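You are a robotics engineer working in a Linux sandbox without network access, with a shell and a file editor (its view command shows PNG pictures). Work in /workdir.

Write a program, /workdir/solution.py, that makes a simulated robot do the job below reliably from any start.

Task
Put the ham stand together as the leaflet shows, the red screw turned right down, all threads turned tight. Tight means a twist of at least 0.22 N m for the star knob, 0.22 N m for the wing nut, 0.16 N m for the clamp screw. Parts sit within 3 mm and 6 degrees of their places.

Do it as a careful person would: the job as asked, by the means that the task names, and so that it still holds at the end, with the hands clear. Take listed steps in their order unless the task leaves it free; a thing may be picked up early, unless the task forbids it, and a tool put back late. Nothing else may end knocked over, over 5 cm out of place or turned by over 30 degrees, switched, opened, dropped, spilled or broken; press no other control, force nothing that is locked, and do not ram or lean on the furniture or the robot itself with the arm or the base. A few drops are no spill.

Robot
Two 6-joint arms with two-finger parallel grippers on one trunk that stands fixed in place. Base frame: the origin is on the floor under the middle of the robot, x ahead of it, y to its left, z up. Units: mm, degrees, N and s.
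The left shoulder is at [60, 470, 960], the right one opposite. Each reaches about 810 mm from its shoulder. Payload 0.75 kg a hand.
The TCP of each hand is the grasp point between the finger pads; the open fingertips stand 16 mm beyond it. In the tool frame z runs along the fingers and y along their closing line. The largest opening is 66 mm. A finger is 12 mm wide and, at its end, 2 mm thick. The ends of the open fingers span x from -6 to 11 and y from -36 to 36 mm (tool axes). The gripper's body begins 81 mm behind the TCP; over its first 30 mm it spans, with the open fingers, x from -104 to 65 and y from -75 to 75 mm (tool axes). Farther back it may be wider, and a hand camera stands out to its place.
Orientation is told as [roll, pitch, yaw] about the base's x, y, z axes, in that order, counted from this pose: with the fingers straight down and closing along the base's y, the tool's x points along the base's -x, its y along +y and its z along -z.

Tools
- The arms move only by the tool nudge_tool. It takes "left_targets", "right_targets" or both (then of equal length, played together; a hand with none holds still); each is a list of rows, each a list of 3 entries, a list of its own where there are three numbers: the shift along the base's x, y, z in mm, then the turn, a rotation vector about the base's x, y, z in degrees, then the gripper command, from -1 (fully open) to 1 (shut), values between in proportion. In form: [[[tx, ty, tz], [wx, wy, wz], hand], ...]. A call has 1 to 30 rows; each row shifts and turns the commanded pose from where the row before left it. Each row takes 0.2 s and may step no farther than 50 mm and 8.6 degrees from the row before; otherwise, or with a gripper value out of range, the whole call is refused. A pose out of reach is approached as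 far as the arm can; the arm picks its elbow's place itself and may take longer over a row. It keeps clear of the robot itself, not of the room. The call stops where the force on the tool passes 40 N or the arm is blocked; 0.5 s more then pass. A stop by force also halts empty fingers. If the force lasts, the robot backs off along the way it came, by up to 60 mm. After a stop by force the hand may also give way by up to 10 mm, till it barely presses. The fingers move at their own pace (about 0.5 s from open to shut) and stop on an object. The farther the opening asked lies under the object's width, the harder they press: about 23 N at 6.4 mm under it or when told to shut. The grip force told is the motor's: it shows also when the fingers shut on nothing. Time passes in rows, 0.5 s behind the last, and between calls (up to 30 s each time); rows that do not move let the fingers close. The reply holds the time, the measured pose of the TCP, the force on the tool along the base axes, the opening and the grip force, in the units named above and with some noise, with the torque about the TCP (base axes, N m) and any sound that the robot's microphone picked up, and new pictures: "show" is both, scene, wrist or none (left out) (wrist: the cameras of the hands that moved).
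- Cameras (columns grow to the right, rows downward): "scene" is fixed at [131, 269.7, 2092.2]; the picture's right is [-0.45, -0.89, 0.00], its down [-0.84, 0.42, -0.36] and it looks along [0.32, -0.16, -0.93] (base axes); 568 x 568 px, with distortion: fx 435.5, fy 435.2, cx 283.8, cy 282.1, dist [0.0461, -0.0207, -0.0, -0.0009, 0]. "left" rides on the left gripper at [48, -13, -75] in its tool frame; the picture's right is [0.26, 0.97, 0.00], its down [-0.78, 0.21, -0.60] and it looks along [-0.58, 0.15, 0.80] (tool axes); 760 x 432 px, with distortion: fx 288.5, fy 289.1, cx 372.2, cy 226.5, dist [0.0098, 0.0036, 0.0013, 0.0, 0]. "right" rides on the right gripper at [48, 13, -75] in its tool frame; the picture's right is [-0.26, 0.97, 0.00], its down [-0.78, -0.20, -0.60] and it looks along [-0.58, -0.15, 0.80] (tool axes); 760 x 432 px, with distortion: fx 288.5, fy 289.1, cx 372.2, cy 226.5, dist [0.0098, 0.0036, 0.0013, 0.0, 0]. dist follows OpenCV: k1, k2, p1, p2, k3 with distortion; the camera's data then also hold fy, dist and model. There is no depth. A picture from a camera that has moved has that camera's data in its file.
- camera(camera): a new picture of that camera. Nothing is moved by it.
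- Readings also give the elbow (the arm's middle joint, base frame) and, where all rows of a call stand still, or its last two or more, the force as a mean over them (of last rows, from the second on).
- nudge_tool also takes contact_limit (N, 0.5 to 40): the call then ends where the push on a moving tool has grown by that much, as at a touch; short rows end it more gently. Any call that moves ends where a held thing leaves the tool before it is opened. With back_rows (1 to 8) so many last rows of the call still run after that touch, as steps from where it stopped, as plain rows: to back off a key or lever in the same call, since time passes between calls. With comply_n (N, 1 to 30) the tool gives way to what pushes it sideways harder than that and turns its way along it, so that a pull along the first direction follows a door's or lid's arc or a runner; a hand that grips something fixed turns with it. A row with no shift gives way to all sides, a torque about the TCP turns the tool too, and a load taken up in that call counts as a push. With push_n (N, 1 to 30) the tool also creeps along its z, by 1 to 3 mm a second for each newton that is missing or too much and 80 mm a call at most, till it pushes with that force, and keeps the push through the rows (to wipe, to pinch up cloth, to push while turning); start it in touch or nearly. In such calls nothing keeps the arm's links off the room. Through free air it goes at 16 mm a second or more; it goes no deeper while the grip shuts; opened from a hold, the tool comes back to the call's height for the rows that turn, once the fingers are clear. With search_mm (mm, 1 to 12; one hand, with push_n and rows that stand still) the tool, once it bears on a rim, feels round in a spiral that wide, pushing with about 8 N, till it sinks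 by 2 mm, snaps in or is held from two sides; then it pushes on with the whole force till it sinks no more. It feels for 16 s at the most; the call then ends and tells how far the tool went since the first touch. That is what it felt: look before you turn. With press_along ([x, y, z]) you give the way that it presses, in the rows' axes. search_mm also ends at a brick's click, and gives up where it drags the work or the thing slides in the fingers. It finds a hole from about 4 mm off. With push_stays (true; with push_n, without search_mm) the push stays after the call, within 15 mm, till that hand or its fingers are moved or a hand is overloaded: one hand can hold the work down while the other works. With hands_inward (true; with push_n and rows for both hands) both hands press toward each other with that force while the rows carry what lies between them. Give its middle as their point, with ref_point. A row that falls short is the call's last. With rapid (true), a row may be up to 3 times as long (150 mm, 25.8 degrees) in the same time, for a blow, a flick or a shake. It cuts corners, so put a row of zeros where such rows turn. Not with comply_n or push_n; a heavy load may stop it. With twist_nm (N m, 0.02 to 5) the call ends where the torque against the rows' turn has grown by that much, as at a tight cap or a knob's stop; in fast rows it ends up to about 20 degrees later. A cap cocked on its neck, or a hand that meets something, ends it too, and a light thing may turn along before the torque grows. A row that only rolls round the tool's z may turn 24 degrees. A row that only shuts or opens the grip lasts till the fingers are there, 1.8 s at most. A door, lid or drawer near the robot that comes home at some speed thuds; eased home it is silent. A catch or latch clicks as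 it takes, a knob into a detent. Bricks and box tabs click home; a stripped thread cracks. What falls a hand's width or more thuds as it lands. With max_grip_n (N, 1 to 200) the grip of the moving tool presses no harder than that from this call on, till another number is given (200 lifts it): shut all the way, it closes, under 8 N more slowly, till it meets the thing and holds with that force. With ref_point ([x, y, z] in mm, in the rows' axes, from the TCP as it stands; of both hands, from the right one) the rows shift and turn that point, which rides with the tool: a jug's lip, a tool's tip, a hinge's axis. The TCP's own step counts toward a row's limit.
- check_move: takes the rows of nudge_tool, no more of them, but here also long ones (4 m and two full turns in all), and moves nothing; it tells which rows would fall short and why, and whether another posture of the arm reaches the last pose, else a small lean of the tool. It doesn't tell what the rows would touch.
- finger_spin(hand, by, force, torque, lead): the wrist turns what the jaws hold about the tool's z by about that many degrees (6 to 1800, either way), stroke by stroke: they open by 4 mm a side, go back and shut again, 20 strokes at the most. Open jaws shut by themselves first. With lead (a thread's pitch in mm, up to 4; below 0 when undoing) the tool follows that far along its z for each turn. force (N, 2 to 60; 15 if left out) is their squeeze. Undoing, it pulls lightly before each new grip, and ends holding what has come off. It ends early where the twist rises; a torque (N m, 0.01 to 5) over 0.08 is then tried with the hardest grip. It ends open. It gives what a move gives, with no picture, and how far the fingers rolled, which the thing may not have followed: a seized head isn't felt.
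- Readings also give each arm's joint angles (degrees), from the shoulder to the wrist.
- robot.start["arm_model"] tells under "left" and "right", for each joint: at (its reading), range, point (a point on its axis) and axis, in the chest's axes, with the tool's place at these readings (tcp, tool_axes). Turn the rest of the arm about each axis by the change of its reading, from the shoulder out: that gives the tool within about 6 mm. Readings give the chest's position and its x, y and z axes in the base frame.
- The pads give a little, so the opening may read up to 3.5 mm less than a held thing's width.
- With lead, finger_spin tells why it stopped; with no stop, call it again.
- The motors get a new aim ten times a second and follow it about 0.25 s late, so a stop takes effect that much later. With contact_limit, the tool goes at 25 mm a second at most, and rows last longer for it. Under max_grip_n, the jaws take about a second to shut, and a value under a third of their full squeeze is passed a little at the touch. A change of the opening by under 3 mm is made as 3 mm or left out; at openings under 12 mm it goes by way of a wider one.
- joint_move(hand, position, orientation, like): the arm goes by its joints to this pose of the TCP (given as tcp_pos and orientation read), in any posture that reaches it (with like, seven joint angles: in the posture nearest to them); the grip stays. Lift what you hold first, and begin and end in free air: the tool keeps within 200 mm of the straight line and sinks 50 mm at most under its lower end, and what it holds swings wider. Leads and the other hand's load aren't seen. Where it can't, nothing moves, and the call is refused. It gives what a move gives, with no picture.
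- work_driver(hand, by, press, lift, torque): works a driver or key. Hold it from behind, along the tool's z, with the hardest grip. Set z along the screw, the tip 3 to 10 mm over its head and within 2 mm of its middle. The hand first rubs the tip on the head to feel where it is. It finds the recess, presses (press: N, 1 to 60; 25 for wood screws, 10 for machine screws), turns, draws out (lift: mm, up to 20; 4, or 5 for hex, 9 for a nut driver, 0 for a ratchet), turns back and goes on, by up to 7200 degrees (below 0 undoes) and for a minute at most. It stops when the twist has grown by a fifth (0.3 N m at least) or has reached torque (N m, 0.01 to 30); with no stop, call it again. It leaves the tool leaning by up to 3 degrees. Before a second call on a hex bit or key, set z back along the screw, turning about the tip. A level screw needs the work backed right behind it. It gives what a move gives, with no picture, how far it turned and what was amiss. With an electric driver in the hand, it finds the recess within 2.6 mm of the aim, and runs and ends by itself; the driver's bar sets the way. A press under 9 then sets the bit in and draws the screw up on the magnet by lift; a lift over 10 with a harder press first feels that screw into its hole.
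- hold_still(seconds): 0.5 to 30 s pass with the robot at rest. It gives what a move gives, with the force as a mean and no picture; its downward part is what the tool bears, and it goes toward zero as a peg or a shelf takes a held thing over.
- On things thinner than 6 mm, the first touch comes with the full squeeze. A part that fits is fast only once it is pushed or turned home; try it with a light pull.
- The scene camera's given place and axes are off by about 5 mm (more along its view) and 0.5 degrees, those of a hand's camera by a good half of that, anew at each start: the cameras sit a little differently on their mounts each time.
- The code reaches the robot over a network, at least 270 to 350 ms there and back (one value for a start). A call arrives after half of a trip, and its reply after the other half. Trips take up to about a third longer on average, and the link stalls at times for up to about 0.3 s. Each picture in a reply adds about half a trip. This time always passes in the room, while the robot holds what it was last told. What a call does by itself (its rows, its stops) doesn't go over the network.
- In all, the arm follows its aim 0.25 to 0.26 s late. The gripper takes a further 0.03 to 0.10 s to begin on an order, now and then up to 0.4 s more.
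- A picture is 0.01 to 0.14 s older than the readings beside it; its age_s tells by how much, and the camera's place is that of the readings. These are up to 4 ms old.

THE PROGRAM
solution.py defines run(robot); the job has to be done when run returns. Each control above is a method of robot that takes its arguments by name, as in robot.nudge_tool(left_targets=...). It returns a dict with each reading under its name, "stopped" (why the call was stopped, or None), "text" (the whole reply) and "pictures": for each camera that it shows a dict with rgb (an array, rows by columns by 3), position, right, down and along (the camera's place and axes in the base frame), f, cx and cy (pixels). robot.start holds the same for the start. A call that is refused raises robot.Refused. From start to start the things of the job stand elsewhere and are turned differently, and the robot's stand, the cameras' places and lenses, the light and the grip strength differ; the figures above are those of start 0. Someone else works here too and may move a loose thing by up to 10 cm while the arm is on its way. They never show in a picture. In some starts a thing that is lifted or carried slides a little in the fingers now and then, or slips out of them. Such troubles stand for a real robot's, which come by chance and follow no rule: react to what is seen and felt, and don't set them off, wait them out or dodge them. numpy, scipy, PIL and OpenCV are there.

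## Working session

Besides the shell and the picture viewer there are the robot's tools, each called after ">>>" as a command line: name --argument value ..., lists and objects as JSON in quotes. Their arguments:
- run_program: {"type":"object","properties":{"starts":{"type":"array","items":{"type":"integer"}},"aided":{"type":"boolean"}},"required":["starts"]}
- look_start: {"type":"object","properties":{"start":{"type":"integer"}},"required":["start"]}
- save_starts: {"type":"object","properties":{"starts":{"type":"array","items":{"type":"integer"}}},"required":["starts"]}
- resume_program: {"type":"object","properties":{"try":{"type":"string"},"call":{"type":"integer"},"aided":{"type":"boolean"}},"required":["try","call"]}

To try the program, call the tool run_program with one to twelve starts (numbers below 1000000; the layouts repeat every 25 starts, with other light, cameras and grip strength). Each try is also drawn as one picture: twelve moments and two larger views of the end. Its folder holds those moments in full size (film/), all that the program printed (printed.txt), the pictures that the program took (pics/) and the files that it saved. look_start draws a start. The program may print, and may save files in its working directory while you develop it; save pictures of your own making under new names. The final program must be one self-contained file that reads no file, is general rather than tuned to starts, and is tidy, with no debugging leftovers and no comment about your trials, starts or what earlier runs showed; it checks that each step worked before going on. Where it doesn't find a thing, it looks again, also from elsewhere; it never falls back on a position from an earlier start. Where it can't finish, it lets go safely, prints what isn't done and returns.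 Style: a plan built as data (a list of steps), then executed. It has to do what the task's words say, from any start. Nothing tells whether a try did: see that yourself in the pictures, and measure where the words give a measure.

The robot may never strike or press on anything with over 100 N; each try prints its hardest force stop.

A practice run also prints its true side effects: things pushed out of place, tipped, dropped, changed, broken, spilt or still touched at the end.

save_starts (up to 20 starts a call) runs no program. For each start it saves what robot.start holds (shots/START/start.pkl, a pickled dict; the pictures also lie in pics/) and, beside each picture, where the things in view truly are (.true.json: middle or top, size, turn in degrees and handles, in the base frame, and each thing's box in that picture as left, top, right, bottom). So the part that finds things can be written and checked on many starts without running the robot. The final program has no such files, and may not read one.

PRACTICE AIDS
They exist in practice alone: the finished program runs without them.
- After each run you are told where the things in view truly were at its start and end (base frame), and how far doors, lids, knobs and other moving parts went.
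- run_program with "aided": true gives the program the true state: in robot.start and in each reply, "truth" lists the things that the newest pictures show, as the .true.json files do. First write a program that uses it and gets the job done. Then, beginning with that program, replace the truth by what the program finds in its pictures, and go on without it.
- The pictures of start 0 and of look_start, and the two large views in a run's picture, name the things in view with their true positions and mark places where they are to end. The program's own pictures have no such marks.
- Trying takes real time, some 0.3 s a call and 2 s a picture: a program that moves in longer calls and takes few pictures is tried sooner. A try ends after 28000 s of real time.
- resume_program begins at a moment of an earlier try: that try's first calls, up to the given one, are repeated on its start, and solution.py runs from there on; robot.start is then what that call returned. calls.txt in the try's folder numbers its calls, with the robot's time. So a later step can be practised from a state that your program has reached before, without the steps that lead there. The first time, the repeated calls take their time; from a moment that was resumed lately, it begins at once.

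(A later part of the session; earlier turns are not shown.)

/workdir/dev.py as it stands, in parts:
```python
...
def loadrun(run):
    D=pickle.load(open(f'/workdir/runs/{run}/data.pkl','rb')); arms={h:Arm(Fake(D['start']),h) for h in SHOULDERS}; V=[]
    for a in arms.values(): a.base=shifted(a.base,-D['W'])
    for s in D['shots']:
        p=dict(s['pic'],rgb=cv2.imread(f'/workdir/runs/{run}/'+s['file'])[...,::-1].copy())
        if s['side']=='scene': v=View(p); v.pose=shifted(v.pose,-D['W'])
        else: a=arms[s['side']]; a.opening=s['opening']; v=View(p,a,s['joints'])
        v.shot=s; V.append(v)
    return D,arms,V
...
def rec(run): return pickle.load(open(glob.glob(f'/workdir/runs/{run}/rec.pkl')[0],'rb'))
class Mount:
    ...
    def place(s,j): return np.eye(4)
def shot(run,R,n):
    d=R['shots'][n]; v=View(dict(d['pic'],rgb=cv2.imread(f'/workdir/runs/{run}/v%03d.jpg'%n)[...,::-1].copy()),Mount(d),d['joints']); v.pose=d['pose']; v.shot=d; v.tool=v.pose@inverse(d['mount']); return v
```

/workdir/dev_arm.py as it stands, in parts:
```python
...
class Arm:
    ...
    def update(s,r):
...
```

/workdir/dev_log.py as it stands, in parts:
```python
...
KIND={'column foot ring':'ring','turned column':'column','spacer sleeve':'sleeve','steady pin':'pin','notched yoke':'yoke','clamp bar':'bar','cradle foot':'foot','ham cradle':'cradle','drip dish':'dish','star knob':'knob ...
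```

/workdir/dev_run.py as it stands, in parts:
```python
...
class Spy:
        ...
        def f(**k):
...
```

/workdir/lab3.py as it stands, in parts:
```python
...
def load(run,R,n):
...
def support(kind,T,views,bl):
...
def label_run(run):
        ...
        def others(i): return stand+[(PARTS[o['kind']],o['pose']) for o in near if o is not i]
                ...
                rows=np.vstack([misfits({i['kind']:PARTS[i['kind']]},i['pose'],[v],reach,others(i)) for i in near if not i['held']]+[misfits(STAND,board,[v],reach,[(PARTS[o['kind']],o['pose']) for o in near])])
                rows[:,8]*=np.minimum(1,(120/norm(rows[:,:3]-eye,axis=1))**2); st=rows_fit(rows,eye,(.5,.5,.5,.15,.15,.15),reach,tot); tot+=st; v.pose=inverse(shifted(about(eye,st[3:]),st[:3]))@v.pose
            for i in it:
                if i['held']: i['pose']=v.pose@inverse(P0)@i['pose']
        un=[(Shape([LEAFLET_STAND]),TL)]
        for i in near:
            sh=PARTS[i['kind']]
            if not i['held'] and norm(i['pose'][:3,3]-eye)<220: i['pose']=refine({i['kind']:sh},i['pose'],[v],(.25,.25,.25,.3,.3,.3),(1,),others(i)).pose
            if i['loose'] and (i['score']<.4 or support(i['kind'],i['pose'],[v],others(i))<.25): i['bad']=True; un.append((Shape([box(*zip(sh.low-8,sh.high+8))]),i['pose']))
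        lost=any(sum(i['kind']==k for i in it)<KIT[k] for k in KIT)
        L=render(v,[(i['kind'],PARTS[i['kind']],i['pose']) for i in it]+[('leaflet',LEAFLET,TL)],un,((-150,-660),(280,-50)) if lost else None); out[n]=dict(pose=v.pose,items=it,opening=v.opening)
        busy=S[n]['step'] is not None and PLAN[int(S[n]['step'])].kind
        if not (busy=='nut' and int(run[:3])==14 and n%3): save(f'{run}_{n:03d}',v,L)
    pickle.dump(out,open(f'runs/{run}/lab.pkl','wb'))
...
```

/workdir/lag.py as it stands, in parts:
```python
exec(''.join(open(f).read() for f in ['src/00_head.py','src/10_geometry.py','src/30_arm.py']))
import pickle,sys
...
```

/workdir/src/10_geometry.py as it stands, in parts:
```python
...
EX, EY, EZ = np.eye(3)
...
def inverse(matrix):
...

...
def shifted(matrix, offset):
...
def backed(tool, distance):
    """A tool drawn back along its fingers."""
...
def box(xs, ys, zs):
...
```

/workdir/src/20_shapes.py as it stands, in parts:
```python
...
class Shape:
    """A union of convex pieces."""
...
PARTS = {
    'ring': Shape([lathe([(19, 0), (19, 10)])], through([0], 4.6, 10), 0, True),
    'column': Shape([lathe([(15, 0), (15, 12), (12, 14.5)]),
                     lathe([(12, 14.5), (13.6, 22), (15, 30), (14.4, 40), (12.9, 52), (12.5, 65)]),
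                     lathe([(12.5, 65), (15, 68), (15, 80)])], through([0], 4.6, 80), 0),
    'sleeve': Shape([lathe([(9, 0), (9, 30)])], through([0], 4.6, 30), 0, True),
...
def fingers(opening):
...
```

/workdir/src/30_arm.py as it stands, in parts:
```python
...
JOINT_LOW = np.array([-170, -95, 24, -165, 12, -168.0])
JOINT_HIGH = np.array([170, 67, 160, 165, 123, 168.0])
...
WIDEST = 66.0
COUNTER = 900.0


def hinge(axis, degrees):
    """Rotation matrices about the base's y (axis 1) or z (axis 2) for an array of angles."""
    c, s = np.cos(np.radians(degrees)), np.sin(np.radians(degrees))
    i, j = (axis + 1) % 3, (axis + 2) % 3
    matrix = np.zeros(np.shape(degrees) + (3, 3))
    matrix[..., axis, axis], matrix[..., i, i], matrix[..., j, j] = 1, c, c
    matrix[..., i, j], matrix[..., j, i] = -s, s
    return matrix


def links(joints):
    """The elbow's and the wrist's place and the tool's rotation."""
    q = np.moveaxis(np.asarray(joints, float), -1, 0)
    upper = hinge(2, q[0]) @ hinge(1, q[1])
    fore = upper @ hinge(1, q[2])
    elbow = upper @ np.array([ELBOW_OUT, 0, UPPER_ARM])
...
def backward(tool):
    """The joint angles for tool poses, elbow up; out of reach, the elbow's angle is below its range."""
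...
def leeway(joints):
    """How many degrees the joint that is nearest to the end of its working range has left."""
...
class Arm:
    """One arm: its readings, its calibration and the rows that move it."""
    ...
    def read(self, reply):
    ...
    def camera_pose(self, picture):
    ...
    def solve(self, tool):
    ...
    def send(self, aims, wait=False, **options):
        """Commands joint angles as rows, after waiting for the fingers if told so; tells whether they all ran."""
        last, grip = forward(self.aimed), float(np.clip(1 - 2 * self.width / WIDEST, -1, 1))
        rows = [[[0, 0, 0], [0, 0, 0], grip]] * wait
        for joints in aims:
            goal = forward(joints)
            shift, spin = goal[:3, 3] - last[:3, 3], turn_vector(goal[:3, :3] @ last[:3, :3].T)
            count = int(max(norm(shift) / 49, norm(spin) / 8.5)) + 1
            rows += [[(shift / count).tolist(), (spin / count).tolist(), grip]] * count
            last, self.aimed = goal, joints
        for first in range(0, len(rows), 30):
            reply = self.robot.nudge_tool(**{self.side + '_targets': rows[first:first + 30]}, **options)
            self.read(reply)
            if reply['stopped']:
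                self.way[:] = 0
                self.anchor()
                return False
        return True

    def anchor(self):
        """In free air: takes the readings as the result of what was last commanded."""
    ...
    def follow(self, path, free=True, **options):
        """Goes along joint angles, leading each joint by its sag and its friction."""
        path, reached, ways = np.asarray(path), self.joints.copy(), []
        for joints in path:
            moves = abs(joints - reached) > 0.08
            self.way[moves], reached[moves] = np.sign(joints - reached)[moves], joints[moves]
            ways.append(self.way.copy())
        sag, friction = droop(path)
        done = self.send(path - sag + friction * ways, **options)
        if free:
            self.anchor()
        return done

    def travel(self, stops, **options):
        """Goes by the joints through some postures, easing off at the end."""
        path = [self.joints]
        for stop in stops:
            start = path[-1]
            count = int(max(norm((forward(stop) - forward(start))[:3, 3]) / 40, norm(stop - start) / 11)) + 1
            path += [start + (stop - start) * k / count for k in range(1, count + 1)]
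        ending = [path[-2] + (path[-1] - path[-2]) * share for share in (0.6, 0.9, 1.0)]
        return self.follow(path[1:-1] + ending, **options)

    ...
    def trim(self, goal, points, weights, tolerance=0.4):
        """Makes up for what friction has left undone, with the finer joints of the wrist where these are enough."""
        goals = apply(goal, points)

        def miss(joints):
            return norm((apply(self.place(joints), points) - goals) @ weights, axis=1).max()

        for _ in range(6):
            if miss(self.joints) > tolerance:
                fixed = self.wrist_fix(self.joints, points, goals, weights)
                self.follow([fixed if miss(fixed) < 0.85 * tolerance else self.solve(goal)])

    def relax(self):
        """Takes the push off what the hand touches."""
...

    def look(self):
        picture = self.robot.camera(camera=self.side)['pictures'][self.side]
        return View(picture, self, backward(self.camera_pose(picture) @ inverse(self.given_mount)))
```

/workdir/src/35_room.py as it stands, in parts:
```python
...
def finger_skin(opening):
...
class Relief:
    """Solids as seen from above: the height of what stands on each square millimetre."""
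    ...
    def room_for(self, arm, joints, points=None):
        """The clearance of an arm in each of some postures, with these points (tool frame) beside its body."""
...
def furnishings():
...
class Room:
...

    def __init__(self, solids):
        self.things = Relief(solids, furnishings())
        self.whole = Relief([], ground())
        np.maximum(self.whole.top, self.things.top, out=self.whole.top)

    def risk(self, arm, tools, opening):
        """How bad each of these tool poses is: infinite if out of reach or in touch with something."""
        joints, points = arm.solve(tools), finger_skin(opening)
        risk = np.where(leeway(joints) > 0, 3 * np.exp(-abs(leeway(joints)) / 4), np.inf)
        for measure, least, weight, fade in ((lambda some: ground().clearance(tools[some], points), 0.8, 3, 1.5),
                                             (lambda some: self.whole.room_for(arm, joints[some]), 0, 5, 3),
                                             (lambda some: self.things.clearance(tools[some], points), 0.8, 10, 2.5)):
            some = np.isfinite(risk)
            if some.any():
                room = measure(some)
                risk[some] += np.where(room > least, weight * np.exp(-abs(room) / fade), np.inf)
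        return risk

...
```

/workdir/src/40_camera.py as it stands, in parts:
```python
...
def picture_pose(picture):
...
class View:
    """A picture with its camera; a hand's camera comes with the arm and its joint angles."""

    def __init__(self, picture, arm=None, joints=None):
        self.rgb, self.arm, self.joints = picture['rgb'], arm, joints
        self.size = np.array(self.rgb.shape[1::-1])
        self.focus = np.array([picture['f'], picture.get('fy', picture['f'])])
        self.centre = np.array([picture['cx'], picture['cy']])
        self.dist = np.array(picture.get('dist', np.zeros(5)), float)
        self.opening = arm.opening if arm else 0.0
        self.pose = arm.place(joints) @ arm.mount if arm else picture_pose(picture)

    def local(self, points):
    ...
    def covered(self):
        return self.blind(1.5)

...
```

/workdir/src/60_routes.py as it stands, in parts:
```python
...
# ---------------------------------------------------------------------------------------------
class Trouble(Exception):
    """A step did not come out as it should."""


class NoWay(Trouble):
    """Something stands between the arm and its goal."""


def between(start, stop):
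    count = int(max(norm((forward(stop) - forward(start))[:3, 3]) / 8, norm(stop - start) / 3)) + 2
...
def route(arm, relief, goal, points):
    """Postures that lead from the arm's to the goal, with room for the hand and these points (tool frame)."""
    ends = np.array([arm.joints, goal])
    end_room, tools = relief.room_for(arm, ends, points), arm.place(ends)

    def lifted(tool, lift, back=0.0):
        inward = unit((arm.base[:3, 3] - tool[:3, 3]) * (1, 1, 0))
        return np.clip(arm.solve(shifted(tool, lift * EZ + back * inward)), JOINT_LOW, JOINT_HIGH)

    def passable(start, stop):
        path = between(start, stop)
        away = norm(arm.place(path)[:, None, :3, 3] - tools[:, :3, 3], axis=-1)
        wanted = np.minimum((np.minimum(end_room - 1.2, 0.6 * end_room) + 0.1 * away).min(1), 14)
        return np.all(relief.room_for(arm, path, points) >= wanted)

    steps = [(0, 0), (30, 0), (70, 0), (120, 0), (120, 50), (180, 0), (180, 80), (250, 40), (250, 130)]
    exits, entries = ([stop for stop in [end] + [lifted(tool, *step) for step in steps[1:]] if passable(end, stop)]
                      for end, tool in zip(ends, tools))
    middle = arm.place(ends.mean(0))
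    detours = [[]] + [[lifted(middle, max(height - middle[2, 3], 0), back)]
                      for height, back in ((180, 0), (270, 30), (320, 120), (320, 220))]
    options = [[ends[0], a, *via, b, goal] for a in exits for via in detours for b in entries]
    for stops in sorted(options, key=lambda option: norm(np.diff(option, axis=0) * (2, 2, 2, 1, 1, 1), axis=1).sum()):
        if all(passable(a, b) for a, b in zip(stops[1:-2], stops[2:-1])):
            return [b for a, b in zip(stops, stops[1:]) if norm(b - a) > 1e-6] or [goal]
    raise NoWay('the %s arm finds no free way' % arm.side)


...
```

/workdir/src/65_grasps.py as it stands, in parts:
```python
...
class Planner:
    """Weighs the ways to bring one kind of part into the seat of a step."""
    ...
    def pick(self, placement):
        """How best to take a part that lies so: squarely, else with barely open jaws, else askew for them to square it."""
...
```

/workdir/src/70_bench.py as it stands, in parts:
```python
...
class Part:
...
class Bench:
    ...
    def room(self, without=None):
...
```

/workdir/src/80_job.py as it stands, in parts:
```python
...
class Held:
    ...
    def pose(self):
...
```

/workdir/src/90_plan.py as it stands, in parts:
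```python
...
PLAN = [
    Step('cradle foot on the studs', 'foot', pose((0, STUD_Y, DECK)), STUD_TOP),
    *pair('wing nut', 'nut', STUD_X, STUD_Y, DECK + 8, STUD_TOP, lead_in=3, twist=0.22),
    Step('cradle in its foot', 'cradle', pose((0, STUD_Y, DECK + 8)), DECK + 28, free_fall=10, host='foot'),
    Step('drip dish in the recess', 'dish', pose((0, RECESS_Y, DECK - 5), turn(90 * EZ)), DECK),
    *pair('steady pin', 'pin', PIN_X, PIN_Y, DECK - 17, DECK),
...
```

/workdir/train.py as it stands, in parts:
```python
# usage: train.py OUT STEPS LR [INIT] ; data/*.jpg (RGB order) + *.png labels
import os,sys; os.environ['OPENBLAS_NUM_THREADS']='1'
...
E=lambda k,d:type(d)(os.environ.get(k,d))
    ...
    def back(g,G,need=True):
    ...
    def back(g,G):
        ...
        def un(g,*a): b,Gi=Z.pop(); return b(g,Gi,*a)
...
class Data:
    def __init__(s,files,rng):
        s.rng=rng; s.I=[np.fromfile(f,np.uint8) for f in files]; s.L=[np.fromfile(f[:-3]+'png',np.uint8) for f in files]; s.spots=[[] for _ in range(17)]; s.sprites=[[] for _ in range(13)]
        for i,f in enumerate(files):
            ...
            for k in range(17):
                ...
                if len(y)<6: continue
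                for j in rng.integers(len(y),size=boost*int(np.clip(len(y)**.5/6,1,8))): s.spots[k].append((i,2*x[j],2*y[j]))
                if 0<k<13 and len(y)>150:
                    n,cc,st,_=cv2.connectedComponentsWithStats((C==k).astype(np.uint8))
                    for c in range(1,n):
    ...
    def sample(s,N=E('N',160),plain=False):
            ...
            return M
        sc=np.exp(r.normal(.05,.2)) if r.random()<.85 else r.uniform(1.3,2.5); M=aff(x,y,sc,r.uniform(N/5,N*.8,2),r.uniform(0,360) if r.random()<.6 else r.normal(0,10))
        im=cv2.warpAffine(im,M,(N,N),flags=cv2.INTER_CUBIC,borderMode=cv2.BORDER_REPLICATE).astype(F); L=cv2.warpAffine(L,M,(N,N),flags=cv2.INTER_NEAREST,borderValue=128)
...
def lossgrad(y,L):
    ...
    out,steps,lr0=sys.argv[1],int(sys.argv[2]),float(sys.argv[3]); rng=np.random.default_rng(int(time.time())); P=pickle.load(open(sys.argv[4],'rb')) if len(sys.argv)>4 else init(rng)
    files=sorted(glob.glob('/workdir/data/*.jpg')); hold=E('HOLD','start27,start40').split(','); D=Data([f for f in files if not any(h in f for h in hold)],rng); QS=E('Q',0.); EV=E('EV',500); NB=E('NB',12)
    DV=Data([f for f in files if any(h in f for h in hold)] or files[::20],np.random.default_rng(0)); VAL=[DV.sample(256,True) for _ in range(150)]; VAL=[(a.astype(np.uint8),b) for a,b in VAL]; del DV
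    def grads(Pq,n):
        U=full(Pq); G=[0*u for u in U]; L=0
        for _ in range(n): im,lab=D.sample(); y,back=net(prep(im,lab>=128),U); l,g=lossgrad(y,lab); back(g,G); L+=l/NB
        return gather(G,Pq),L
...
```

View /workdir/view/a.png

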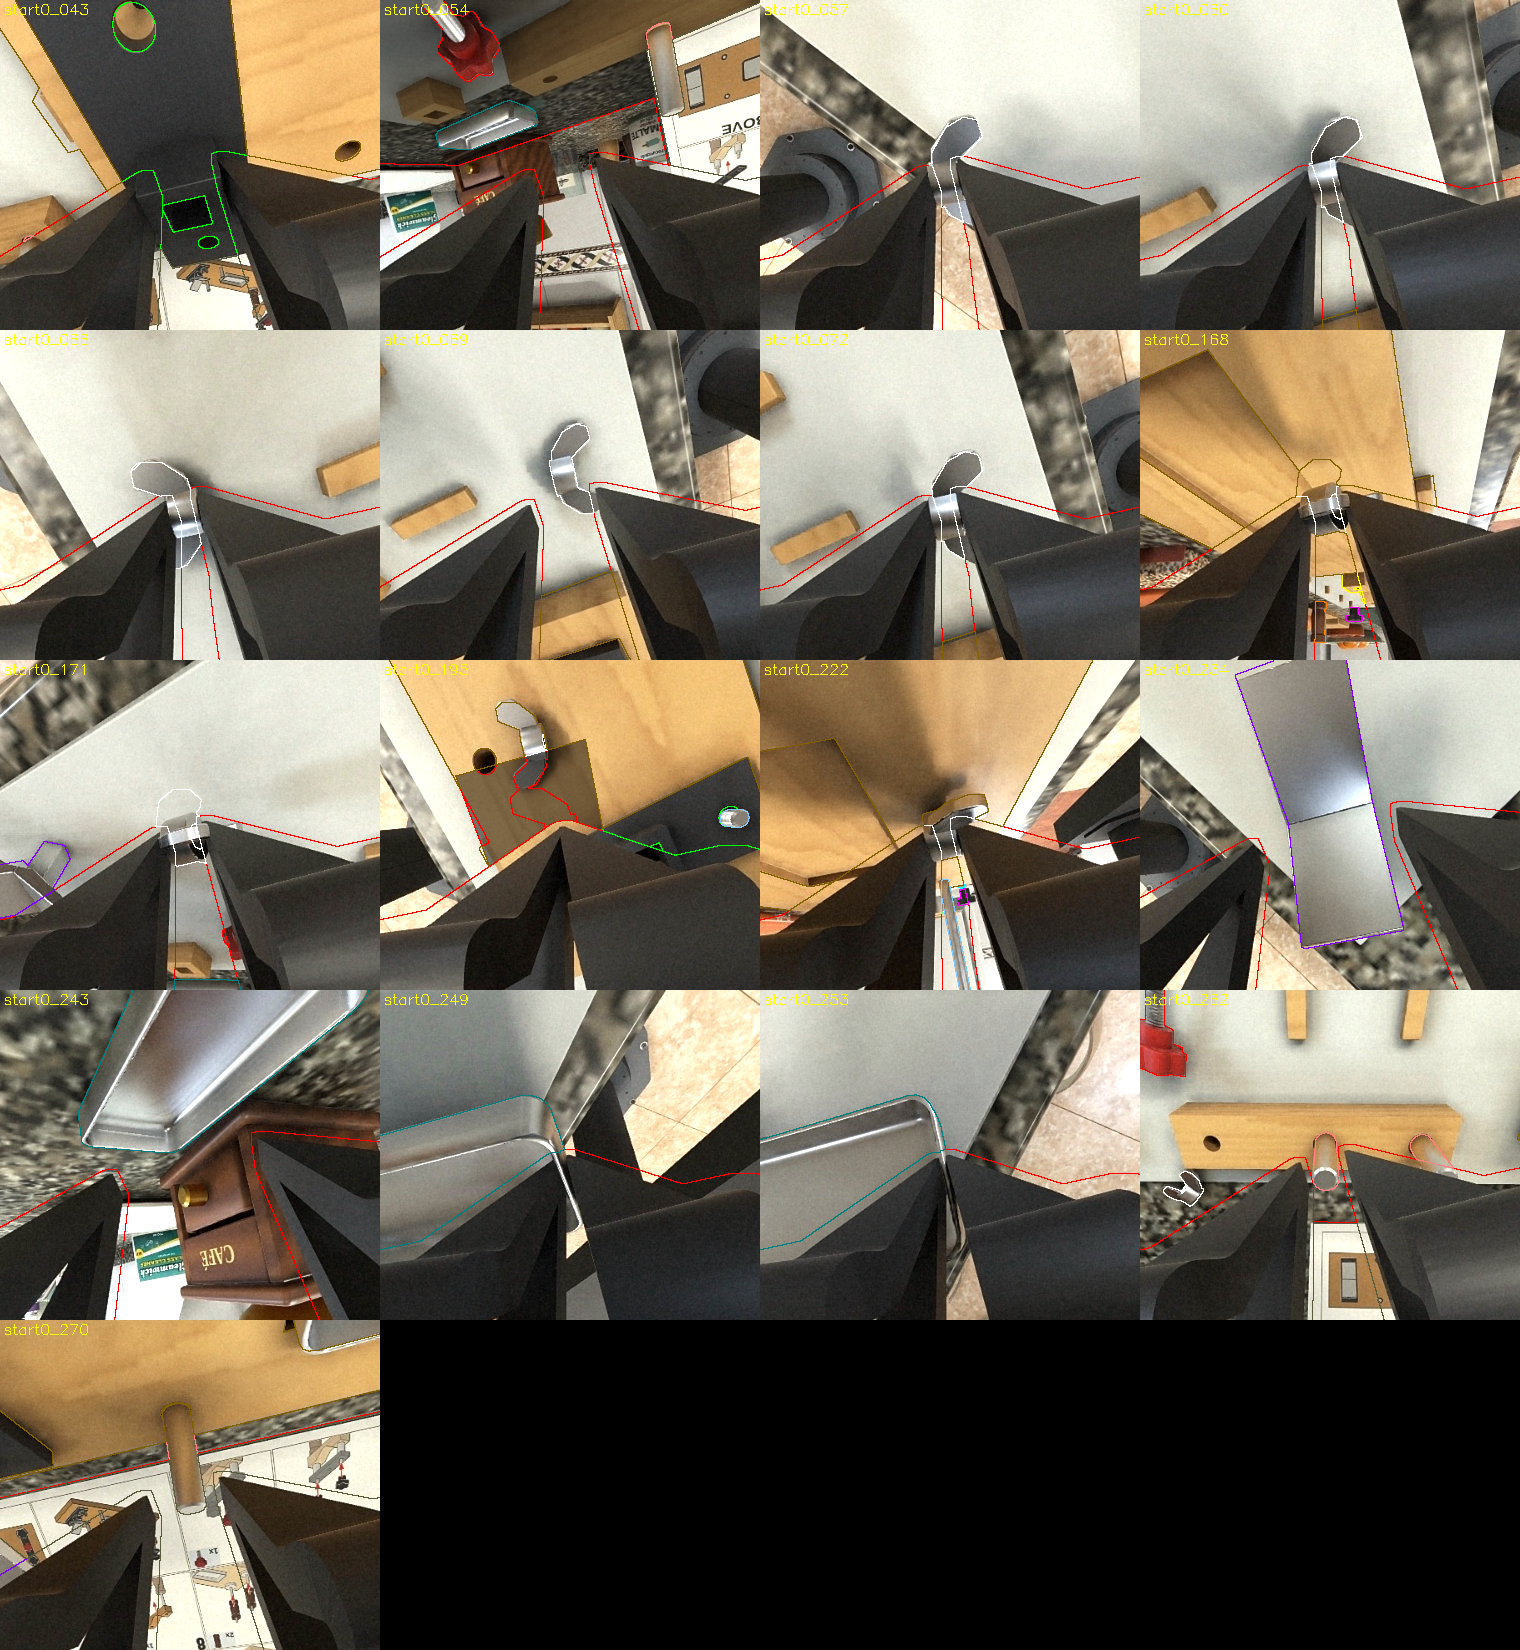

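```bash
cd /workdir && export OPENBLAS_NUM_THREADS=1 && sed -i 's/return self.blind(1.5)/return self.blind(1.0)/' src/40_camera.py && python - <<'E'
s=open('lab3.py').read()
s=s.replace("if i['loose'] and (i['score']<.4 or support(i['kind'],i['pose'],[v],others(i))<.25): i['bad']=True; un.append((Shape([box(*zip(sh.low-8,sh.high+8))]),i['pose']))",
"if i['loose'] and (i['score']<.33 or support(i['kind'],i['pose'],[v],others(i))<.22) or i['kind']=='nut' and i['held'] and i['score']<.52: i['bad']=True; un.append((Shape([box(*zip(sh.middle-sh.radius-3,sh.middle+sh.radius+3))] if sh.radius<30 else [box(*zip(sh.low-8,sh.high+8))]),i['pose']))")
open('lab3.py','w').write(s)
s=open('train.py').read()
s=s.replace("sc=np.exp(r.normal(.05,.2)) if r.random()<.85 else r.uniform(1.3,2.5)","sc=np.exp(r.normal(.02,.17)) if r.random()<.93 or s.new[i] else r.uniform(1.3,2.2)")
s=s.replace("s.rng=rng; s.I=","s.rng=rng; s.new=[f.split('/')[-1][:3]>'012' for f in files]; s.I=")
s=s.replace("for j in rng.integers(len(y),size=boost*int(np.clip(len(y)**.5/6,1,8))): s.spots[k].append((i,2*x[j],2*y[j]))",
"for j in rng.integers(len(y),size=int(np.clip(len(y)**.5/(6 if k in(0,13,15) else 5),1,8 if k in(0,13,15) else 16))): s.spots[k].append((i,int(2*x[j]),int(2*y[j])))")
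s=s.replace("if 0<k<13 and len(y)>150:","if 0<k<13 and len(y)>150 and rng.random()<E('SPR',.5):")
s=s.replace("for _ in range(n): im,lab=D.sample(); y,back","for j in range(n): im,lab=D.sample(E('N2',256) if j==0 else E('N',160)); y,back")
s=s.replace("l,g=lossgrad(y,lab); back(g,G); L+=l/NB","l,g=lossgrad(y,lab); back(g*F(1.8 if j==0 else 1),G); L+=l/NB")
s=s.replace("hold=E('HOLD','start27,start40')","hold=E('HOLD','start27,014_start3,014_start2')")
open('train.py','w').write(s)
E
(python lab3.py 014_start0 014_start2 014_start4 > ta.log 2>&1 &) ; python lab3.py 014_start1 014_start3 014_start5 ; sleep 15; cat ta.log
VERB=1 HOLD=start27,014_start3 TWO=1 NB=12 EV=2000 DECAY=1000 nohup nice -n 19 python train.py net3.pkl 400000 0.002 net2.pkl > train3.log 2>&1 &
sleep 100; cat train3.log; free -m
```

```text
014_start1 27
014_start3 32
014_start5 31
014_start0 39
014_start2 51
spots [16455, 2607, 4592, 2132, 4099, 3879, 3086, 1516, 5520, 2320, 3272, 4163, 2287, 10099, 3385, 10001, 7033] sprites [0, 150, 222, 152, 105, 84, 183, 84, 80, 132, 66, 58, 134]
spots [1984, 469, 803, 375, 748, 783, 772, 350, 379, 139, 131, 220, 161, 1221, 464, 1296, 698] sprites [0, 13, 20, 15, 5, 11, 31, 6, 14, 11, 2, 7, 11]
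params 205871
               total        used        free      shared  buff/cache   available
Mem:            3984         925        2311          13         998        3059
Swap:              0           0           0
```

```bash
cd /workdir && cat tplan.py; cat train3.log; grep -n -B6 -A8 'left the' runs/01[34]_*/log.txt | cut -c1-220 | head -50; grep -h -A14 'STEP 4' runs/014_start[024]/log.txt | cut -c1-200
```

```text
from dev import *
only=sys.argv[2].split(',') if len(sys.argv)>2 else list(PARTS)
def att(T): 
    return 'U' if T[2,2]>.97 else 'D' if T[2,2]<-.97 else 'S'
for run in [r for r in RUNS if r[-2:] in sys.argv[1].split(',') or sys.argv[1]=='all']:
    D,arms,V=loadal(run); del V; P=pickle.load(open(f'runs/{run}/parts1.pkl','rb')); TL=pickle.load(open(f'runs/{run}/leaf2.pkl','rb')); TL=pose(TL[:3,3]*(1,1,0),turn([0,0,turn_vector(TL)[2]]))
    if run.endswith('38'): P.remove([p for p in P if p['kind']=='yoke'][0])
    for p in P: p['done']=False
    out=[]; t=time.time(); R=lambda W:Room([apply(TL,LEAFLET_STAND)]+POSTS.pieces+[apply(o['pose'],x) for o in P if o is not W for x in PARTS[o['kind']].pieces])
    for st in PLAN:
        C=[p for p in P if p['kind']==st.kind and not p['done']]
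        if not C: continue
        p=C[0]
        if st.kind in only:
            room=R(p); pl=Planner(list(arms.values()),room,st,st.seat); T=p['pose']; chain=''; first=None
            for n in range(6):
                k=pl.pick(T); first=first or k.cost
                if not np.isfinite(k.cost): chain+=' NOPICK(%.0f)'%pl.table(T,pick_risk,pl.twins).min(); break
                skew=norm(turn_vector(pl.twins@k.grasp.hold@inverse(inverse(squared(st.kind,T))@k.tool)),axis=1).min()
                d=pl.drop(k.arm,k.grasp.hold,k.grasp.pinch,True); chain+=' %s%d%s'%(k.arm.side[0],[i for i,x in enumerate(PINCHES[st.kind]) if x is k.grasp.pinch][0],'~%.0f'%skew if skew>9 else 'n' if k.opening<k.grasp.pinch.opening else '')
                if not np.isfinite(d.cost): chain+=' NODROP'; break
                if d.is_seat: break
                T=d.pose; chain+='>%s(%d,%d)'%(att(T),*apply(T,PARTS[st.kind].middle)[:2])
            if first>11 or n: out.append(f"{st.kind}{'^%d'%p['truth']['tilt'] if p['truth']['tilt'] else ''}:{first:.0f}{chain};")
        p['pose']=st.seat; p['done']=True
    print(run[-2:],D['W'][:2].astype(int),' '.join(out),'%.0fs'%(time.time()-t),flush=True)
spots [16455, 2607, 4592, 2132, 4099, 3879, 3086, 1516, 5520, 2320, 3272, 4163, 2287, 10099, 3385, 10001, 7033] sprites [0, 150, 222, 152, 105, 84, 183, 84, 80, 132, 66, 58, 134]
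spots [1984, 469, 803, 375, 748, 783, 772, 350, 379, 139, 131, 220, 161, 1221, 464, 1296, 698] sprites [0, 13, 20, 15, 5, 11, 31, 6, 14, 11, 2, 7, 11]
params 205871
runs/014_start0/log.txt-228-[749 1263]   locate v192 False moved 0.0 0.52/0.70 truth+0.8+0.1-0.0 tilt 90/93
runs/014_start0/log.txt-229-[749 1263]     AID locate off by 1.4 (-41.5 16.5 41.0|74 -74 -91)
runs/014_start0/log.txt-230-[752 1277]   locate v193 True moved 2.4 0.56/0.73 truth+1.2+1.1-0.7 tilt 90/85
runs/014_start0/log.txt-231-[752 1277]   pick right at [-52.  18.  42.] cost 11.7 pinch 2 tilt 31 hold (4.9 13.5 5.0|-16 -119 119)
runs/014_start0/log.txt-232-[769 1299]     truth-prior (tool) [ 1.5 -0.1  1. ] [-2.  1. -0.]
runs/014_start0/log.txt-233-[769 1299]   hold v194 open 9.7/10.0
runs/014_start0/log.txt:234:[770 1302]    ! stopped in row 5 (right hand): the held thing left the tool; the commanded pose is now the measured one {} _ <lambda>
runs/014_start0/log.txt-235-[797 1359] spot 4 views; odd [('nut', array([-31., -68.,  42.]), 'truth+1.0-0.4-0.6 tilt 90/103')] missing []
runs/014_start0/log.txt-236-[799 1370]   locate v208 True moved 3.3 0.48/0.71 truth+1.4-2.6+0.4 tilt 90/98
runs/014_start0/log.txt-237-[799 1370]     AID locate off by 4.4 (-20.6 -70.9 41.0|73 -76 -92)
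runs/014_start0/log.txt-238-[801 1375]   locate v209 True moved 3.1 0.55/0.73 truth+1.3-0.5-0.4 tilt 90/98
runs/014_start0/log.txt-239-[801 1375]   pick right at [-31. -68.  41.] cost 11.7 pinch 2 tilt 16 hold (-2.5 14.5 5.0|90 -0 -0)
runs/014_start0/log.txt-240-[818 1396]     truth-prior (tool) [-1.4  0.4  0.3] [-1. -0.  1.]
runs/014_start0/log.txt-241-[818 1396]   hold v210 open 9.7/10.0
runs/014_start0/log.txt-242-[824 1403]     truth-prior (tool) [-0.9 -0.2  0.5] [-1.  0.  0.]
[939 1591] STEP 4 drip dish in the recess
[946 1612]   board [ 0.3  0.3 -0.2] yaw 0.09
[950 1628]   locate v243 True moved 6.0 0.81/0.91 truth+0.9+1.5+0.0 tilt 0/1
[952 1632]   locate v244 True moved 1.5 0.69/0.90 truth+0.9+0.4-0.0 tilt 0/0
[954 1636]   locate v245 True moved 0.8 0.65/0.91 truth+0.6-0.1+0.4 tilt 0/0
[954 1636]   pick right at [ 183. -523.    9.] cost 15.6 pinch 2 tilt 23 hold (54.0 1.3 22.7|115 115 -23)
[971 1658]     truth-prior (tool) [-1.   1.   1.1] [-1.  0. -0.]
[971 1658]   hold v246 open 2.2/2.0
[977 1669]     truth-prior (tool) [ 0.1 -0.7 -0.2] [0. 1. 0.]
[977 1669]   hold v249 open 2.2/2.0
[977 1669]   put down (-75.0 -390.0 8.0|-0 -0 -140) fall 0.00
[980 1673]   let go at (-74.1 -390.1 7.9|0 0 -140) F [ 0.9 -0.5  4.6]
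[985 1680]   locate v251 True moved 3.2 0.66/0.66 truth+0.1-0.6+1.5 tilt 0/2
[987 1684]   locate v252 True moved 2.1 0.71/0.81 truth+0.9-0.5+1.5 tilt 0/0
[987 1684]   pick right at [ -75. -390.   16.] cost 5.0 pinch 2 tilt 38 hold (54.0 -9.6 21.4|-106 -106 -36)
--
[932 1756] STEP 4 drip dish in the recess
[937 1776]   board [ 0.7 -0.8  0.2] yaw 0.24
[940 1786]   locate v243 True moved 3.7 0.97/0.93 truth+0.5-0.1+0.5 tilt 0/1
[942 1792]   locate v244 True moved 0.9 0.66/0.77 truth+0.5-0.1+0.2 tilt 0/0
[942 1792]   pick right at [ -65. -540.   17.] cost 6.7 pinch 2 tilt 52 hold (54.0 -8.4 22.6|-96 96 47)
[953 1806]     truth-prior (tool) [-0.1 -1.  -0.7] [-1. -0. -1.]
[953 1806]   hold v245 open 2.3/2.0
[959 1813]     truth-prior (tool) [ 1.7  0.1 -0.7] [-1.  1. -1.]
[959 1813]   hold v248 open 2.3/2.0
[959 1813]   put down (-75.0 -270.0 8.0|-0 -0 -140) fall 0.00
[962 1817]   let go at (-75.6 -270.1 8.2|0 -0 -140) F [-1.7  0.4  5.7]
[969 1836]   locate v250 True moved 2.3 0.65/0.82 truth-2.5+1.1+0.2 tilt 0/0
[972 1844]   locate v251 True moved 2.4 0.67/0.90 truth-0.6+0.3+0.0 tilt 0/0
[972 1844]   pick left at [ -76. -270.   17.] cost 5.2 pinch 2 tilt 45 hold (54.0 -10.6 20.1|-101 -101 -42)
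[986 1860]     truth-prior (tool) [ 0.1  0.4 -0.2] [ 0. -0. -1.]
--
[983 1624] STEP 4 drip dish in the recess
[989 1643]   board [ 0.4 14.  -0.6] yaw -0.28
[993 1659]   locate v252 True moved 3.3 0.74/0.94 truth-0.9-0.5+1.6 tilt 0/1
[995 1664]   locate v253 True moved 1.6 0.73/0.94 truth-0.5-0.7+1.8 tilt 0/1
[995 1664]   pick right at [ -35. -435.   15.] cost 2.7 pinch 0 tilt 15 hold (-0.8 0.0 25.7|0 165 0)
[1012 1684]     truth-prior (tool) [-0.1 -0.2 -1.8] [ 1. -0.  0.]
[1012 1684]   hold v254 open 55.1/56.0
[1016 1691]     truth-prior (tool) [-0.  -0.1 -1.2] [-0. -0.  1.]
[1016 1691]   hold v256 open 55.1/56.0
[1016 1691]   put down (-75.0 -450.0 8.0|0 0 100) fall 0.00
[1019 1695]   let go at (-74.6 -450.8 7.4|-0 -0 100) F [ 1.  -2.9 10.1]
[1024 1705]   locate v258 True moved 4.2 0.78/0.88 truth-0.3-1.0+1.1 tilt 0/1
[1026 1710]   locate v259 True moved 2.9 0.74/0.91 truth-0.1-1.0+1.3 tilt 0/1
[1026 1710]   pick right at [ -75. -450.   16.] cost 2.5 pinch 0 tilt 15 hold (-0.8 0.0 25.7|0 165 0)
[1037 1724]     truth-prior (tool) [ 0.4  0.1 -2. ] [ 0.  0. -0.]
```

```bash
cd /workdir && export OPENBLAS_NUM_THREADS=1 && python - <<'E'
from dev import *
R=rec('014_start0'); seen={}
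for s in R['shots']:
    for t in s['truth']: seen.setdefault(t['name'],t)
for n,t in seen.items(): print(n,t['size'],PARTS[KIND[n]].high-PARTS[KIND[n]].low if n in KIND else '')
for run in ('014_start0','014_start2','014_start4'):
    R=rec(run); print([(t['name'],np.array(t['centre'])-R['WB'],t['yaw'],t['tilt'],t['foot_top_z']) for t in R['shots'][-1]['truth'] if KIND.get(t['name']) in ('dish','pin','cradle','foot')])
E
grep -h -A30 'STEP 4' runs/014_start[02]/log.txt | grep -E 'enter|let go|pick|FAIL' | cut -c1-200; grep -h -A25 'STEP 5' runs/014_start4/log.txt | cut -c1-250
```

```text
column foot ring [38.0, 38.0, 10.0] [38.12 38.12 10.  ]
turned column [29.0, 29.0, 80.0] [30.09 30.09 80.  ]
spacer sleeve [18.0, 18.0, 30.0] [18.06 18.06 30.  ]
steady pin [12.0, 12.0, 60.0] [12.04 12.04 60.  ]
notched yoke [128.0, 26.0, 28.0] [128.  26.  28.]
clamp bar [128.0, 26.0, 12.0] [128.  26.  12.]
cradle foot [120.0, 44.0, 28.0] [120.  44.  28.]
ham cradle [100.0, 38.0, 56.0] [100.  37.  55.]
drip dish [110.0, 56.0, 18.0] [110.  56.  18.]
star knob [34.0, 29.0, 27.0] [34.   30.23 27.  ]
wing nut [40.0, 16.0, 20.0] [40.   16.05 19.6 ]
[('steady pin', array([-55., -62.,  47.]), -150.0, 0, [917.0, 977.0]), ('steady pin', array([ 55., -62.,  47.]), -152.0, 0, [917.0, 977.0]), ('cradle foot', array([   1., -146.,   47.]), -180.0, 0, [933.0, 961.0]), ('ham cradle', array([   1., -146.,   69.]), 2.0, 0, [941.0, 996.0]), ('drip dish', array([ 0., 34., 37.]), -90.0, 0, [928.0, 946.0])]
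[('steady pin', array([-55., -63.,  47.]), -70.0, 0, [917.0, 977.0]), ('steady pin', array([ 55., -63.,  47.]), -142.0, 0, [917.0, 977.0]), ('cradle foot', array([   1., -145.,   47.]), -180.0, 0, [933.0, 961.0]), ('ham cradle', array([   1., -145.,   69.]), 180.0, 0, [941.0, 996.0]), ('drip dish', array([ 2., 34., 40.]), -90.0, 5, [928.0, 951.0])]
[('steady pin', array([-54., -62.,  47.]), -62.0, 0, [917.0, 977.0]), ('steady pin', array([  70., -325.,   46.]), -90.0, 0, [916.0, 976.0]), ('cradle foot', array([   1., -144.,   47.]), 0.0, 0, [933.0, 961.0]), ('ham cradle', array([   2., -144.,   69.]), 1.0, 0, [941.0, 996.0]), ('drip dish', array([ 1., 35., 37.]), 90.0, 0, [928.0, 946.0])]
[954 1636]   pick right at [ 183. -523.    9.] cost 15.6 pinch 2 tilt 23 hold (54.0 1.3 22.7|115 115 -23)
[980 1673]   let go at (-74.1 -390.1 7.9|0 0 -140) F [ 0.9 -0.5  4.6]
[987 1684]   pick right at [ -75. -390.   16.] cost 5.0 pinch 2 tilt 38 hold (54.0 -9.6 21.4|-106 -106 -36)
[1025 1736]   enter True calls 14 tilt 38 off (-0.0 0.2 -5.2|1 -0 0) F [ 0.7 -1.   5. ]
[1027 1737]   let go at (-0.9 34.5 27.5|1 -1 -90) F [0.9 2.2 6. ]
[1041 1766]   pick right at [  69. -325.   45.] cost 0.2 pinch 0 tilt 43 hold (-2.5 0.0 52.0|0 135 0)
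[942 1792]   pick right at [ -65. -540.   17.] cost 6.7 pinch 2 tilt 52 hold (54.0 -8.4 22.6|-96 96 47)
[962 1817]   let go at (-75.6 -270.1 8.2|0 -0 -140) F [-1.7  0.4  5.7]
[972 1844]   pick left at [ -76. -270.   17.] cost 5.2 pinch 2 tilt 45 hold (54.0 -10.6 20.1|-101 -101 -42)
[1009 1893]   enter True calls 15 tilt 45 off (-1.2 0.3 -3.3|0 0 0) F [-1.   2.   6.9]
[1011 1894]   let go at (1.4 33.8 29.2|0 -1 -90) F [-0.9 -0.1  3.4]
[1026 1934]   pick right at [  69. -325.   44.] cost 0.7 pinch 0 tilt 40 hold (5.6 0.0 49.2|-0 -143 -0)
[1062 1759] STEP 5 far steady pin
[1066 1768]   board [ 0.1  0.5 -0.3] yaw 0.38
[1068 1775]   locate v269 False moved 0.0 0.41/0.39 truth+0.1-0.2+1.3 tilt 0/2
[1068 1775]     AID locate off by 1.8 (70.0 -270.0 16.0|0 0 -88)
[1068 1775] FAILED NoWay('the right arm finds no free way')  ['run', 'do', 'carry_out', 'take', 'approach', 'go', 'route']
[1069 1777] CHECKPOINT next [6] cpu 108 mem 343
[1069 1777] STEP 6 near steady pin
[1073 1785]   board [ 0.2  0.1 -0.7] yaw 0.35
[1075 1792]   locate v272 True moved 7.3 0.89/0.75 truth-1.7+0.9+5.5 tilt 0/5
[1075 1792]     AID locate off by 7.3 (70.0 -270.0 16.0|0 0 -88)
[1077 1796]   locate v273 True moved 6.5 0.73/0.71 truth-0.0-0.8+5.6 tilt 0/4
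[1077 1796]     AID locate off by 6.5 (70.0 -270.0 16.0|0 0 -88)
[1077 1796]   pick right at [  70. -270.   46.] cost 0.1 pinch 0 tilt 0 hold (2.5 0.0 52.0|0 180 0)
[1094 1817]     truth-prior (tool) [ 0.7  0.4 -0.3] [ 1. -0. -0.]
[1094 1817]   hold v274 open 10.9/12.0
[1102 1826]     truth-prior (tool) [0.  0.  0.8] [ 0. -0. -0.]
[1102 1826]   hold v278 open 10.9/12.0
[1102 1826]   board [ 0.3 -0.  -0.7] yaw 0.23
[1107 1834]   enter True calls 5 tilt 1 off (0.1 0.3 -5.4|1 -0 0) F [0.5 1.1 1.1]
[1109 1835]   let go at (-53.7 -61.9 16.8|1 -1 -74) F [-0.3  1.   9. ]
[1113 1840]   locate v280 False moved 0.0 0.16/0.18 truth+0.5+0.3+1.9 tilt 0/0
[1113 1840]     AID locate off by 2.0 (-54.0 -62.0 17.0|0 0 -75)
[1114 1842] CHECKPOINT next [] cpu 112 mem 343
```

```bash
cd /workdir && export OPENBLAS_NUM_THREADS=1 && python - <<'E'
from dev import *
for run in ('014_start1',):
    R=rec(run); last=None
    for s in R['shots']:
        t=[(tuple(t['centre']),t['yaw'],t['tilt']) for t in s['truth'] if t['name']=='notched yoke']
        if t!=last: print(s['no'],s['n'],s['step'],s['tag'][:30],t,(s['pose']@inverse(s['mount']))[:3,3]+R['WB'])
        last=t
        if s['no']>88: break
R=rec('014_start4'); s=R['shots'][269]; print(s['joints'],s['tag'],[(k,T[:3,3].round()) for k,T,se,i in s['parts'] if T[1,3]<-100])
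E
cat train3.log | tail -2
```

```text
0 4 None find_board<survey<run<<module> [((476.0, 305.0, 922.0), -90.0, 0)] [ 820.11  418.32 2096.63]
41 92 7 look_at<looks_at<approach<take [((486.0, 374.0, 922.0), -90.0, 0)] [361.82 525.87 938.44]
88 302 11 aided_hold<take<carry_out<do<r [((486.0, 375.0, 950.0), -90.0, 0)] [486.09 402.44 957.64]
89 304 11 go<deliver<carry_out<do<run<<m [((445.0, 327.0, 1070.0), -85.0, 25)] [ 444.62  350.28 1086.58]
[ 26.03  38.9   53.14 -14.6  110.42 138.28] look_at<looks_at<approach<take<carry_out<do<run<<module><_run_code<_ru [('foot', array([   1., -144.,   32.])), ('cradle', array([  -2., -144.,   43.])), ('pin', array([  70., -325.,   14.])), ('pin', array([  71., -270.,   15.])), ('screw', array([  55., -462.,   21.])), ('nut', array([ -95., -361.,   16.]))]
spots [1984, 469, 803, 375, 748, 783, 772, 350, 379, 139, 131, 220, 161, 1221, 464, 1296, 698] sprites [0, 13, 20, 15, 5, 11, 31, 6, 14, 11, 2, 7, 11]
params 205871
```

```bash
cd /workdir && cp -r src src_014 && python - <<'E'
import re
def sub(f,a,b,n=1):
    s=open('src/'+f).read(); assert s.count(a)>=1,(f,a); open('src/'+f,'w').write(s.replace(a,b) if n==0 else s.replace(a,b,n))
# --- arm
sub('30_arm.py','''COUNTER = 900.0
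''','''COUNTER = 900.0


class Trouble(Exception):
    """Something did not come out as it should."""


class Stopped(Trouble):
    """The robot ended a move early."""


class NoWay(Trouble):
    """Something stands between the arm and its goal."""


class Lost(Trouble):
    """A part is not where it was thought to be."""
''')
sub('60_routes.py','''class Trouble(Exception):
    """A step did not come out as it should."""


class NoWay(Trouble):
    """Something stands between the arm and its goal."""


''','')
sub('30_arm.py','if told so; tells whether they all ran."""','if told so."""')
sub('30_arm.py','''                self.anchor()
                return False
        return True
''','''                self.anchor()
                raise Stopped(reply['stopped'])
''')
sub('30_arm.py','''        done = self.send(path - sag + friction * ways, **options)
        if free:
            self.anchor()
        return done
''','''        self.send(path - sag + friction * ways, **options)
        if free:
            self.anchor()
''')
sub('30_arm.py','return self.follow(','self.follow(',0)
sub('30_arm.py','def travel(self, stops, **options)','def travel(self, stops)')
sub('30_arm.py','+ ending, **options)','+ ending)')
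sub('30_arm.py','with the finer joints of the wrist where these are enough."""','with the finer joints of the wrist if it can; tells what is left."""')
sub('30_arm.py','''else self.solve(goal)])
''','''else self.solve(goal)])
        return miss(self.joints)
''')
sub('30_arm.py','''    def look(self):
        picture = self.robot.camera(camera=self.side)['pictures'][self.side]
        return View(picture, self, backward(self.camera_pose(picture) @ inverse(self.given_mount)))''','''    def look(self, held_width=0.0):
        """A view from the hand; a held thing spreads the fingers a little more than they read."""
        picture = self.robot.camera(camera=self.side)['pictures'][self.side]
        joints = backward(self.camera_pose(picture) @ inverse(self.given_mount))
        return View(picture, self, joints, np.clip(held_width - 0.5, self.opening, self.opening + 4))''')
sub('40_camera.py','''    """A picture with its camera; a hand's camera comes with the arm and its joint angles."""

    def __init__(self, picture, arm=None, joints=None):
        self.rgb, self.arm, self.joints = picture['rgb'], arm, joints''','''    """A picture from a hand's camera, with the arm's joint angles and the opening of its fingers."""

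    def __init__(self, picture, arm, joints, opening):
        self.rgb, self.arm, self.joints, self.opening = picture['rgb'], arm, joints, opening''')
sub('40_camera.py','''        self.opening = arm.opening if arm else 0.0
        self.pose = arm.place(joints) @ arm.mount if arm else picture_pose(picture)''','''        self.pose = arm.place(joints) @ arm.mount''')
# --- room
sub('35_room.py','''    def __init__(self, solids):
        self.things = Relief(solids, furnishings())''','''    def __init__(self, solids, shunned=()):
        self.things, self.shunned = Relief(solids, furnishings()), shunned      # tool poses that have brought no luck''')
sub('35_room.py','''        risk = np.where(leeway(joints) > 0, 3 * np.exp(-abs(leeway(joints)) / 4), np.inf)
''','''        risk = np.where(leeway(joints) > 0, 3 * np.exp(-abs(leeway(joints)) / 4), np.inf)
        for other in self.shunned:
            risk += 4 * np.exp(-np.sum(((tools - other) / (0.45, 0.45, 0.45, 15)) ** 2, axis=(1, 2)))
''')
# --- routes
sub('60_routes.py','''    steps = [(0, 0), (30, 0), (70, 0), (120, 0), (120, 50), (180, 0), (180, 80), (250, 40), (250, 130)]
    exits, entries = ([stop for stop in [end] + [lifted(tool, *step) for step in steps[1:]] if passable(end, stop)]
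                      for end, tool in zip(ends, tools))
''','''    def ways_out(end, tool):
        steps = [(30, 0), (70, 0), (120, 0), (120, 50), (180, 0), (180, 80), (250, 40), (250, 130)]
        stops = [lifted(tool, *step) for step in steps] + [lifted(backed(tool, back), lift) for back, lift in
                                                           ((40, 0), (40, 50), (90, 20), (70, 110))]
        return [end] + [stop for stop in stops if passable(end, stop)]

    exits, entries = map(ways_out, ends, tools)
''')
s=open('dev.py').read()
s=s.replace("if s['side']=='scene': v=View(p); v.pose=shifted(v.pose,-D['W'])","if s['side']=='scene': v=View(p,arms['left'],arms['left'].joints,0); v.arm=None")
s=s.replace("v=View(p,a,s['joints'])","v=View(p,a,s['joints'],a.opening)").replace("Mount(d),d['joints'])","Mount(d),d['joints'],d['opening'])")
open('dev.py','w').write(s)
E
export OPENBLAS_NUM_THREADS=1; python - <<'E'
from dev import *
R=rec('014_start4'); s=R['shots'][269]
st,old,n=pickle.load(open(sorted(glob.glob('runs/014_start4/ck_17*'))[0],'rb')); print(old)
b=Bench.__new__(Bench); b.arms=[]
for d in st['arms']: a=Arm.__new__(Arm); a.__dict__.update(d); b.arms.append(a)
b.parts=[Part(k,T,se) for k,T,se,i in s['parts']]; b.board=s['board']; b.scenery=s['scenery']
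a=b.arms[1]; a.joints=s['joints']; p=[p for p in b.parts if p.kind=='pin' and p.pose[1,3]>-300][0]
pl=Planner(b.arms,b.room(p),PLAN[5],PLAN[5].seat); k=pl.pick(p.pose); g=a.solve(backed(k.tool,40)); print(k.cost,g,a.joints,a.tool)
pts=finger_skin(k.opening); print(b.room().whole.room_for(a,np.array([a.joints,g]),pts))
try: print(route(a,b.room().whole,g,pts))
except NoWay: print('noway')
E
```

```text
[5, 6]
0.10164819744318082 [  33.22    3.46  103.23  -29.14   56.8  -113.17] [ 26.03  38.9   53.14 -14.6  110.42 138.28] [[   0.43    0.87   -0.26   72.78]
 [   0.75   -0.5    -0.43 -263.55]
 [  -0.5    -0.01   -0.86   71.31]
 [   0.      0.      0.      1.  ]]
[ 4.   14.64]
noway
```

```bash
cd /workdir && export OPENBLAS_NUM_THREADS=1; cat > t.py <<'E'
from dev import *
R=rec('014_start4'); s=R['shots'][269]
st,old,n=pickle.load(open(sorted(glob.glob('runs/014_start4/ck_17*'))[0],'rb')); print(old)
b=Bench.__new__(Bench); b.arms=[]
for d in st['arms']: a=Arm.__new__(Arm); a.__dict__.update(d); b.arms.append(a)
b.parts=[Part(k,T,se) for k,T,se,i in s['parts']]; b.board=s['board']; b.scenery=s['scenery']
a=b.arms[1]; a.joints=s['joints']; p=[p for p in b.parts if p.kind=='pin' and p.pose[1,3]>-300][0]
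pl=Planner(b.arms,b.room(p),PLAN[5],PLAN[5].seat); k=pl.pick(p.pose); g=a.solve(backed(k.tool,40))
pts=finger_skin(k.opening); W=b.room().whole; print(s['opening'],k.opening)
for T in [shifted(a.tool,z*EZ) for z in (0,30,70,120)]+[backed(a.tool,z) for z in(40,90)]:
    q=a.solve(T); P=between(a.joints,np.clip(q,JOINT_LOW,JOINT_HIGH)); print(q,W.room_for(a,P,pts).round(0),W.room_for(a,P).round(0))
E
python t.py
```

```text
[5, 6]
66.0 25
[ 26.03  38.9   53.14 -14.6  110.42 138.28] [4. 4.] [15. 15.]
[ 26.03  39.02  47.19 -15.45 115.98 136.33] [ 4.  4.  4.  5. 11.] [15. 15. 15. 15. 15.]
[ 26.02  41.21  35.51 -17.47 124.97 132.65] [ 4.  4.  2.  4. 11. 15. 15. 15. 15. 15.] [15. 15. 15. 15. 15. 15. 15. 15. 15. 15.]
[ 26.02  49.05  11.16 -24.12 140.17 123.4 ] [ 4.  1. -7. -3.  1.  5.  8. 13. 15. 15. 15. 15. 15. 15.] [15. 15. 15. 15. 15. 15. 15. 15. 15. 15. 15. 15. 15. 15.]
[ 27.15  45.72  34.07 -16.18 122.42 135.21] [ 4.  4.  4.  4.  5.  9. 13. 15. 15.] [15. 15. 15. 15. 15. 15. 15. 15. 15.]
[ 28.45  54.15  11.16 -20.17 136.43 129.91] [ 4.  2.  2.  4.  4.  7.  7. 12. 12. 12. 15. 14. 12. 11.] [15. 15. 15. 15. 15. 15. 15. 15. 15. 15. 15. 14. 12. 11.]
```

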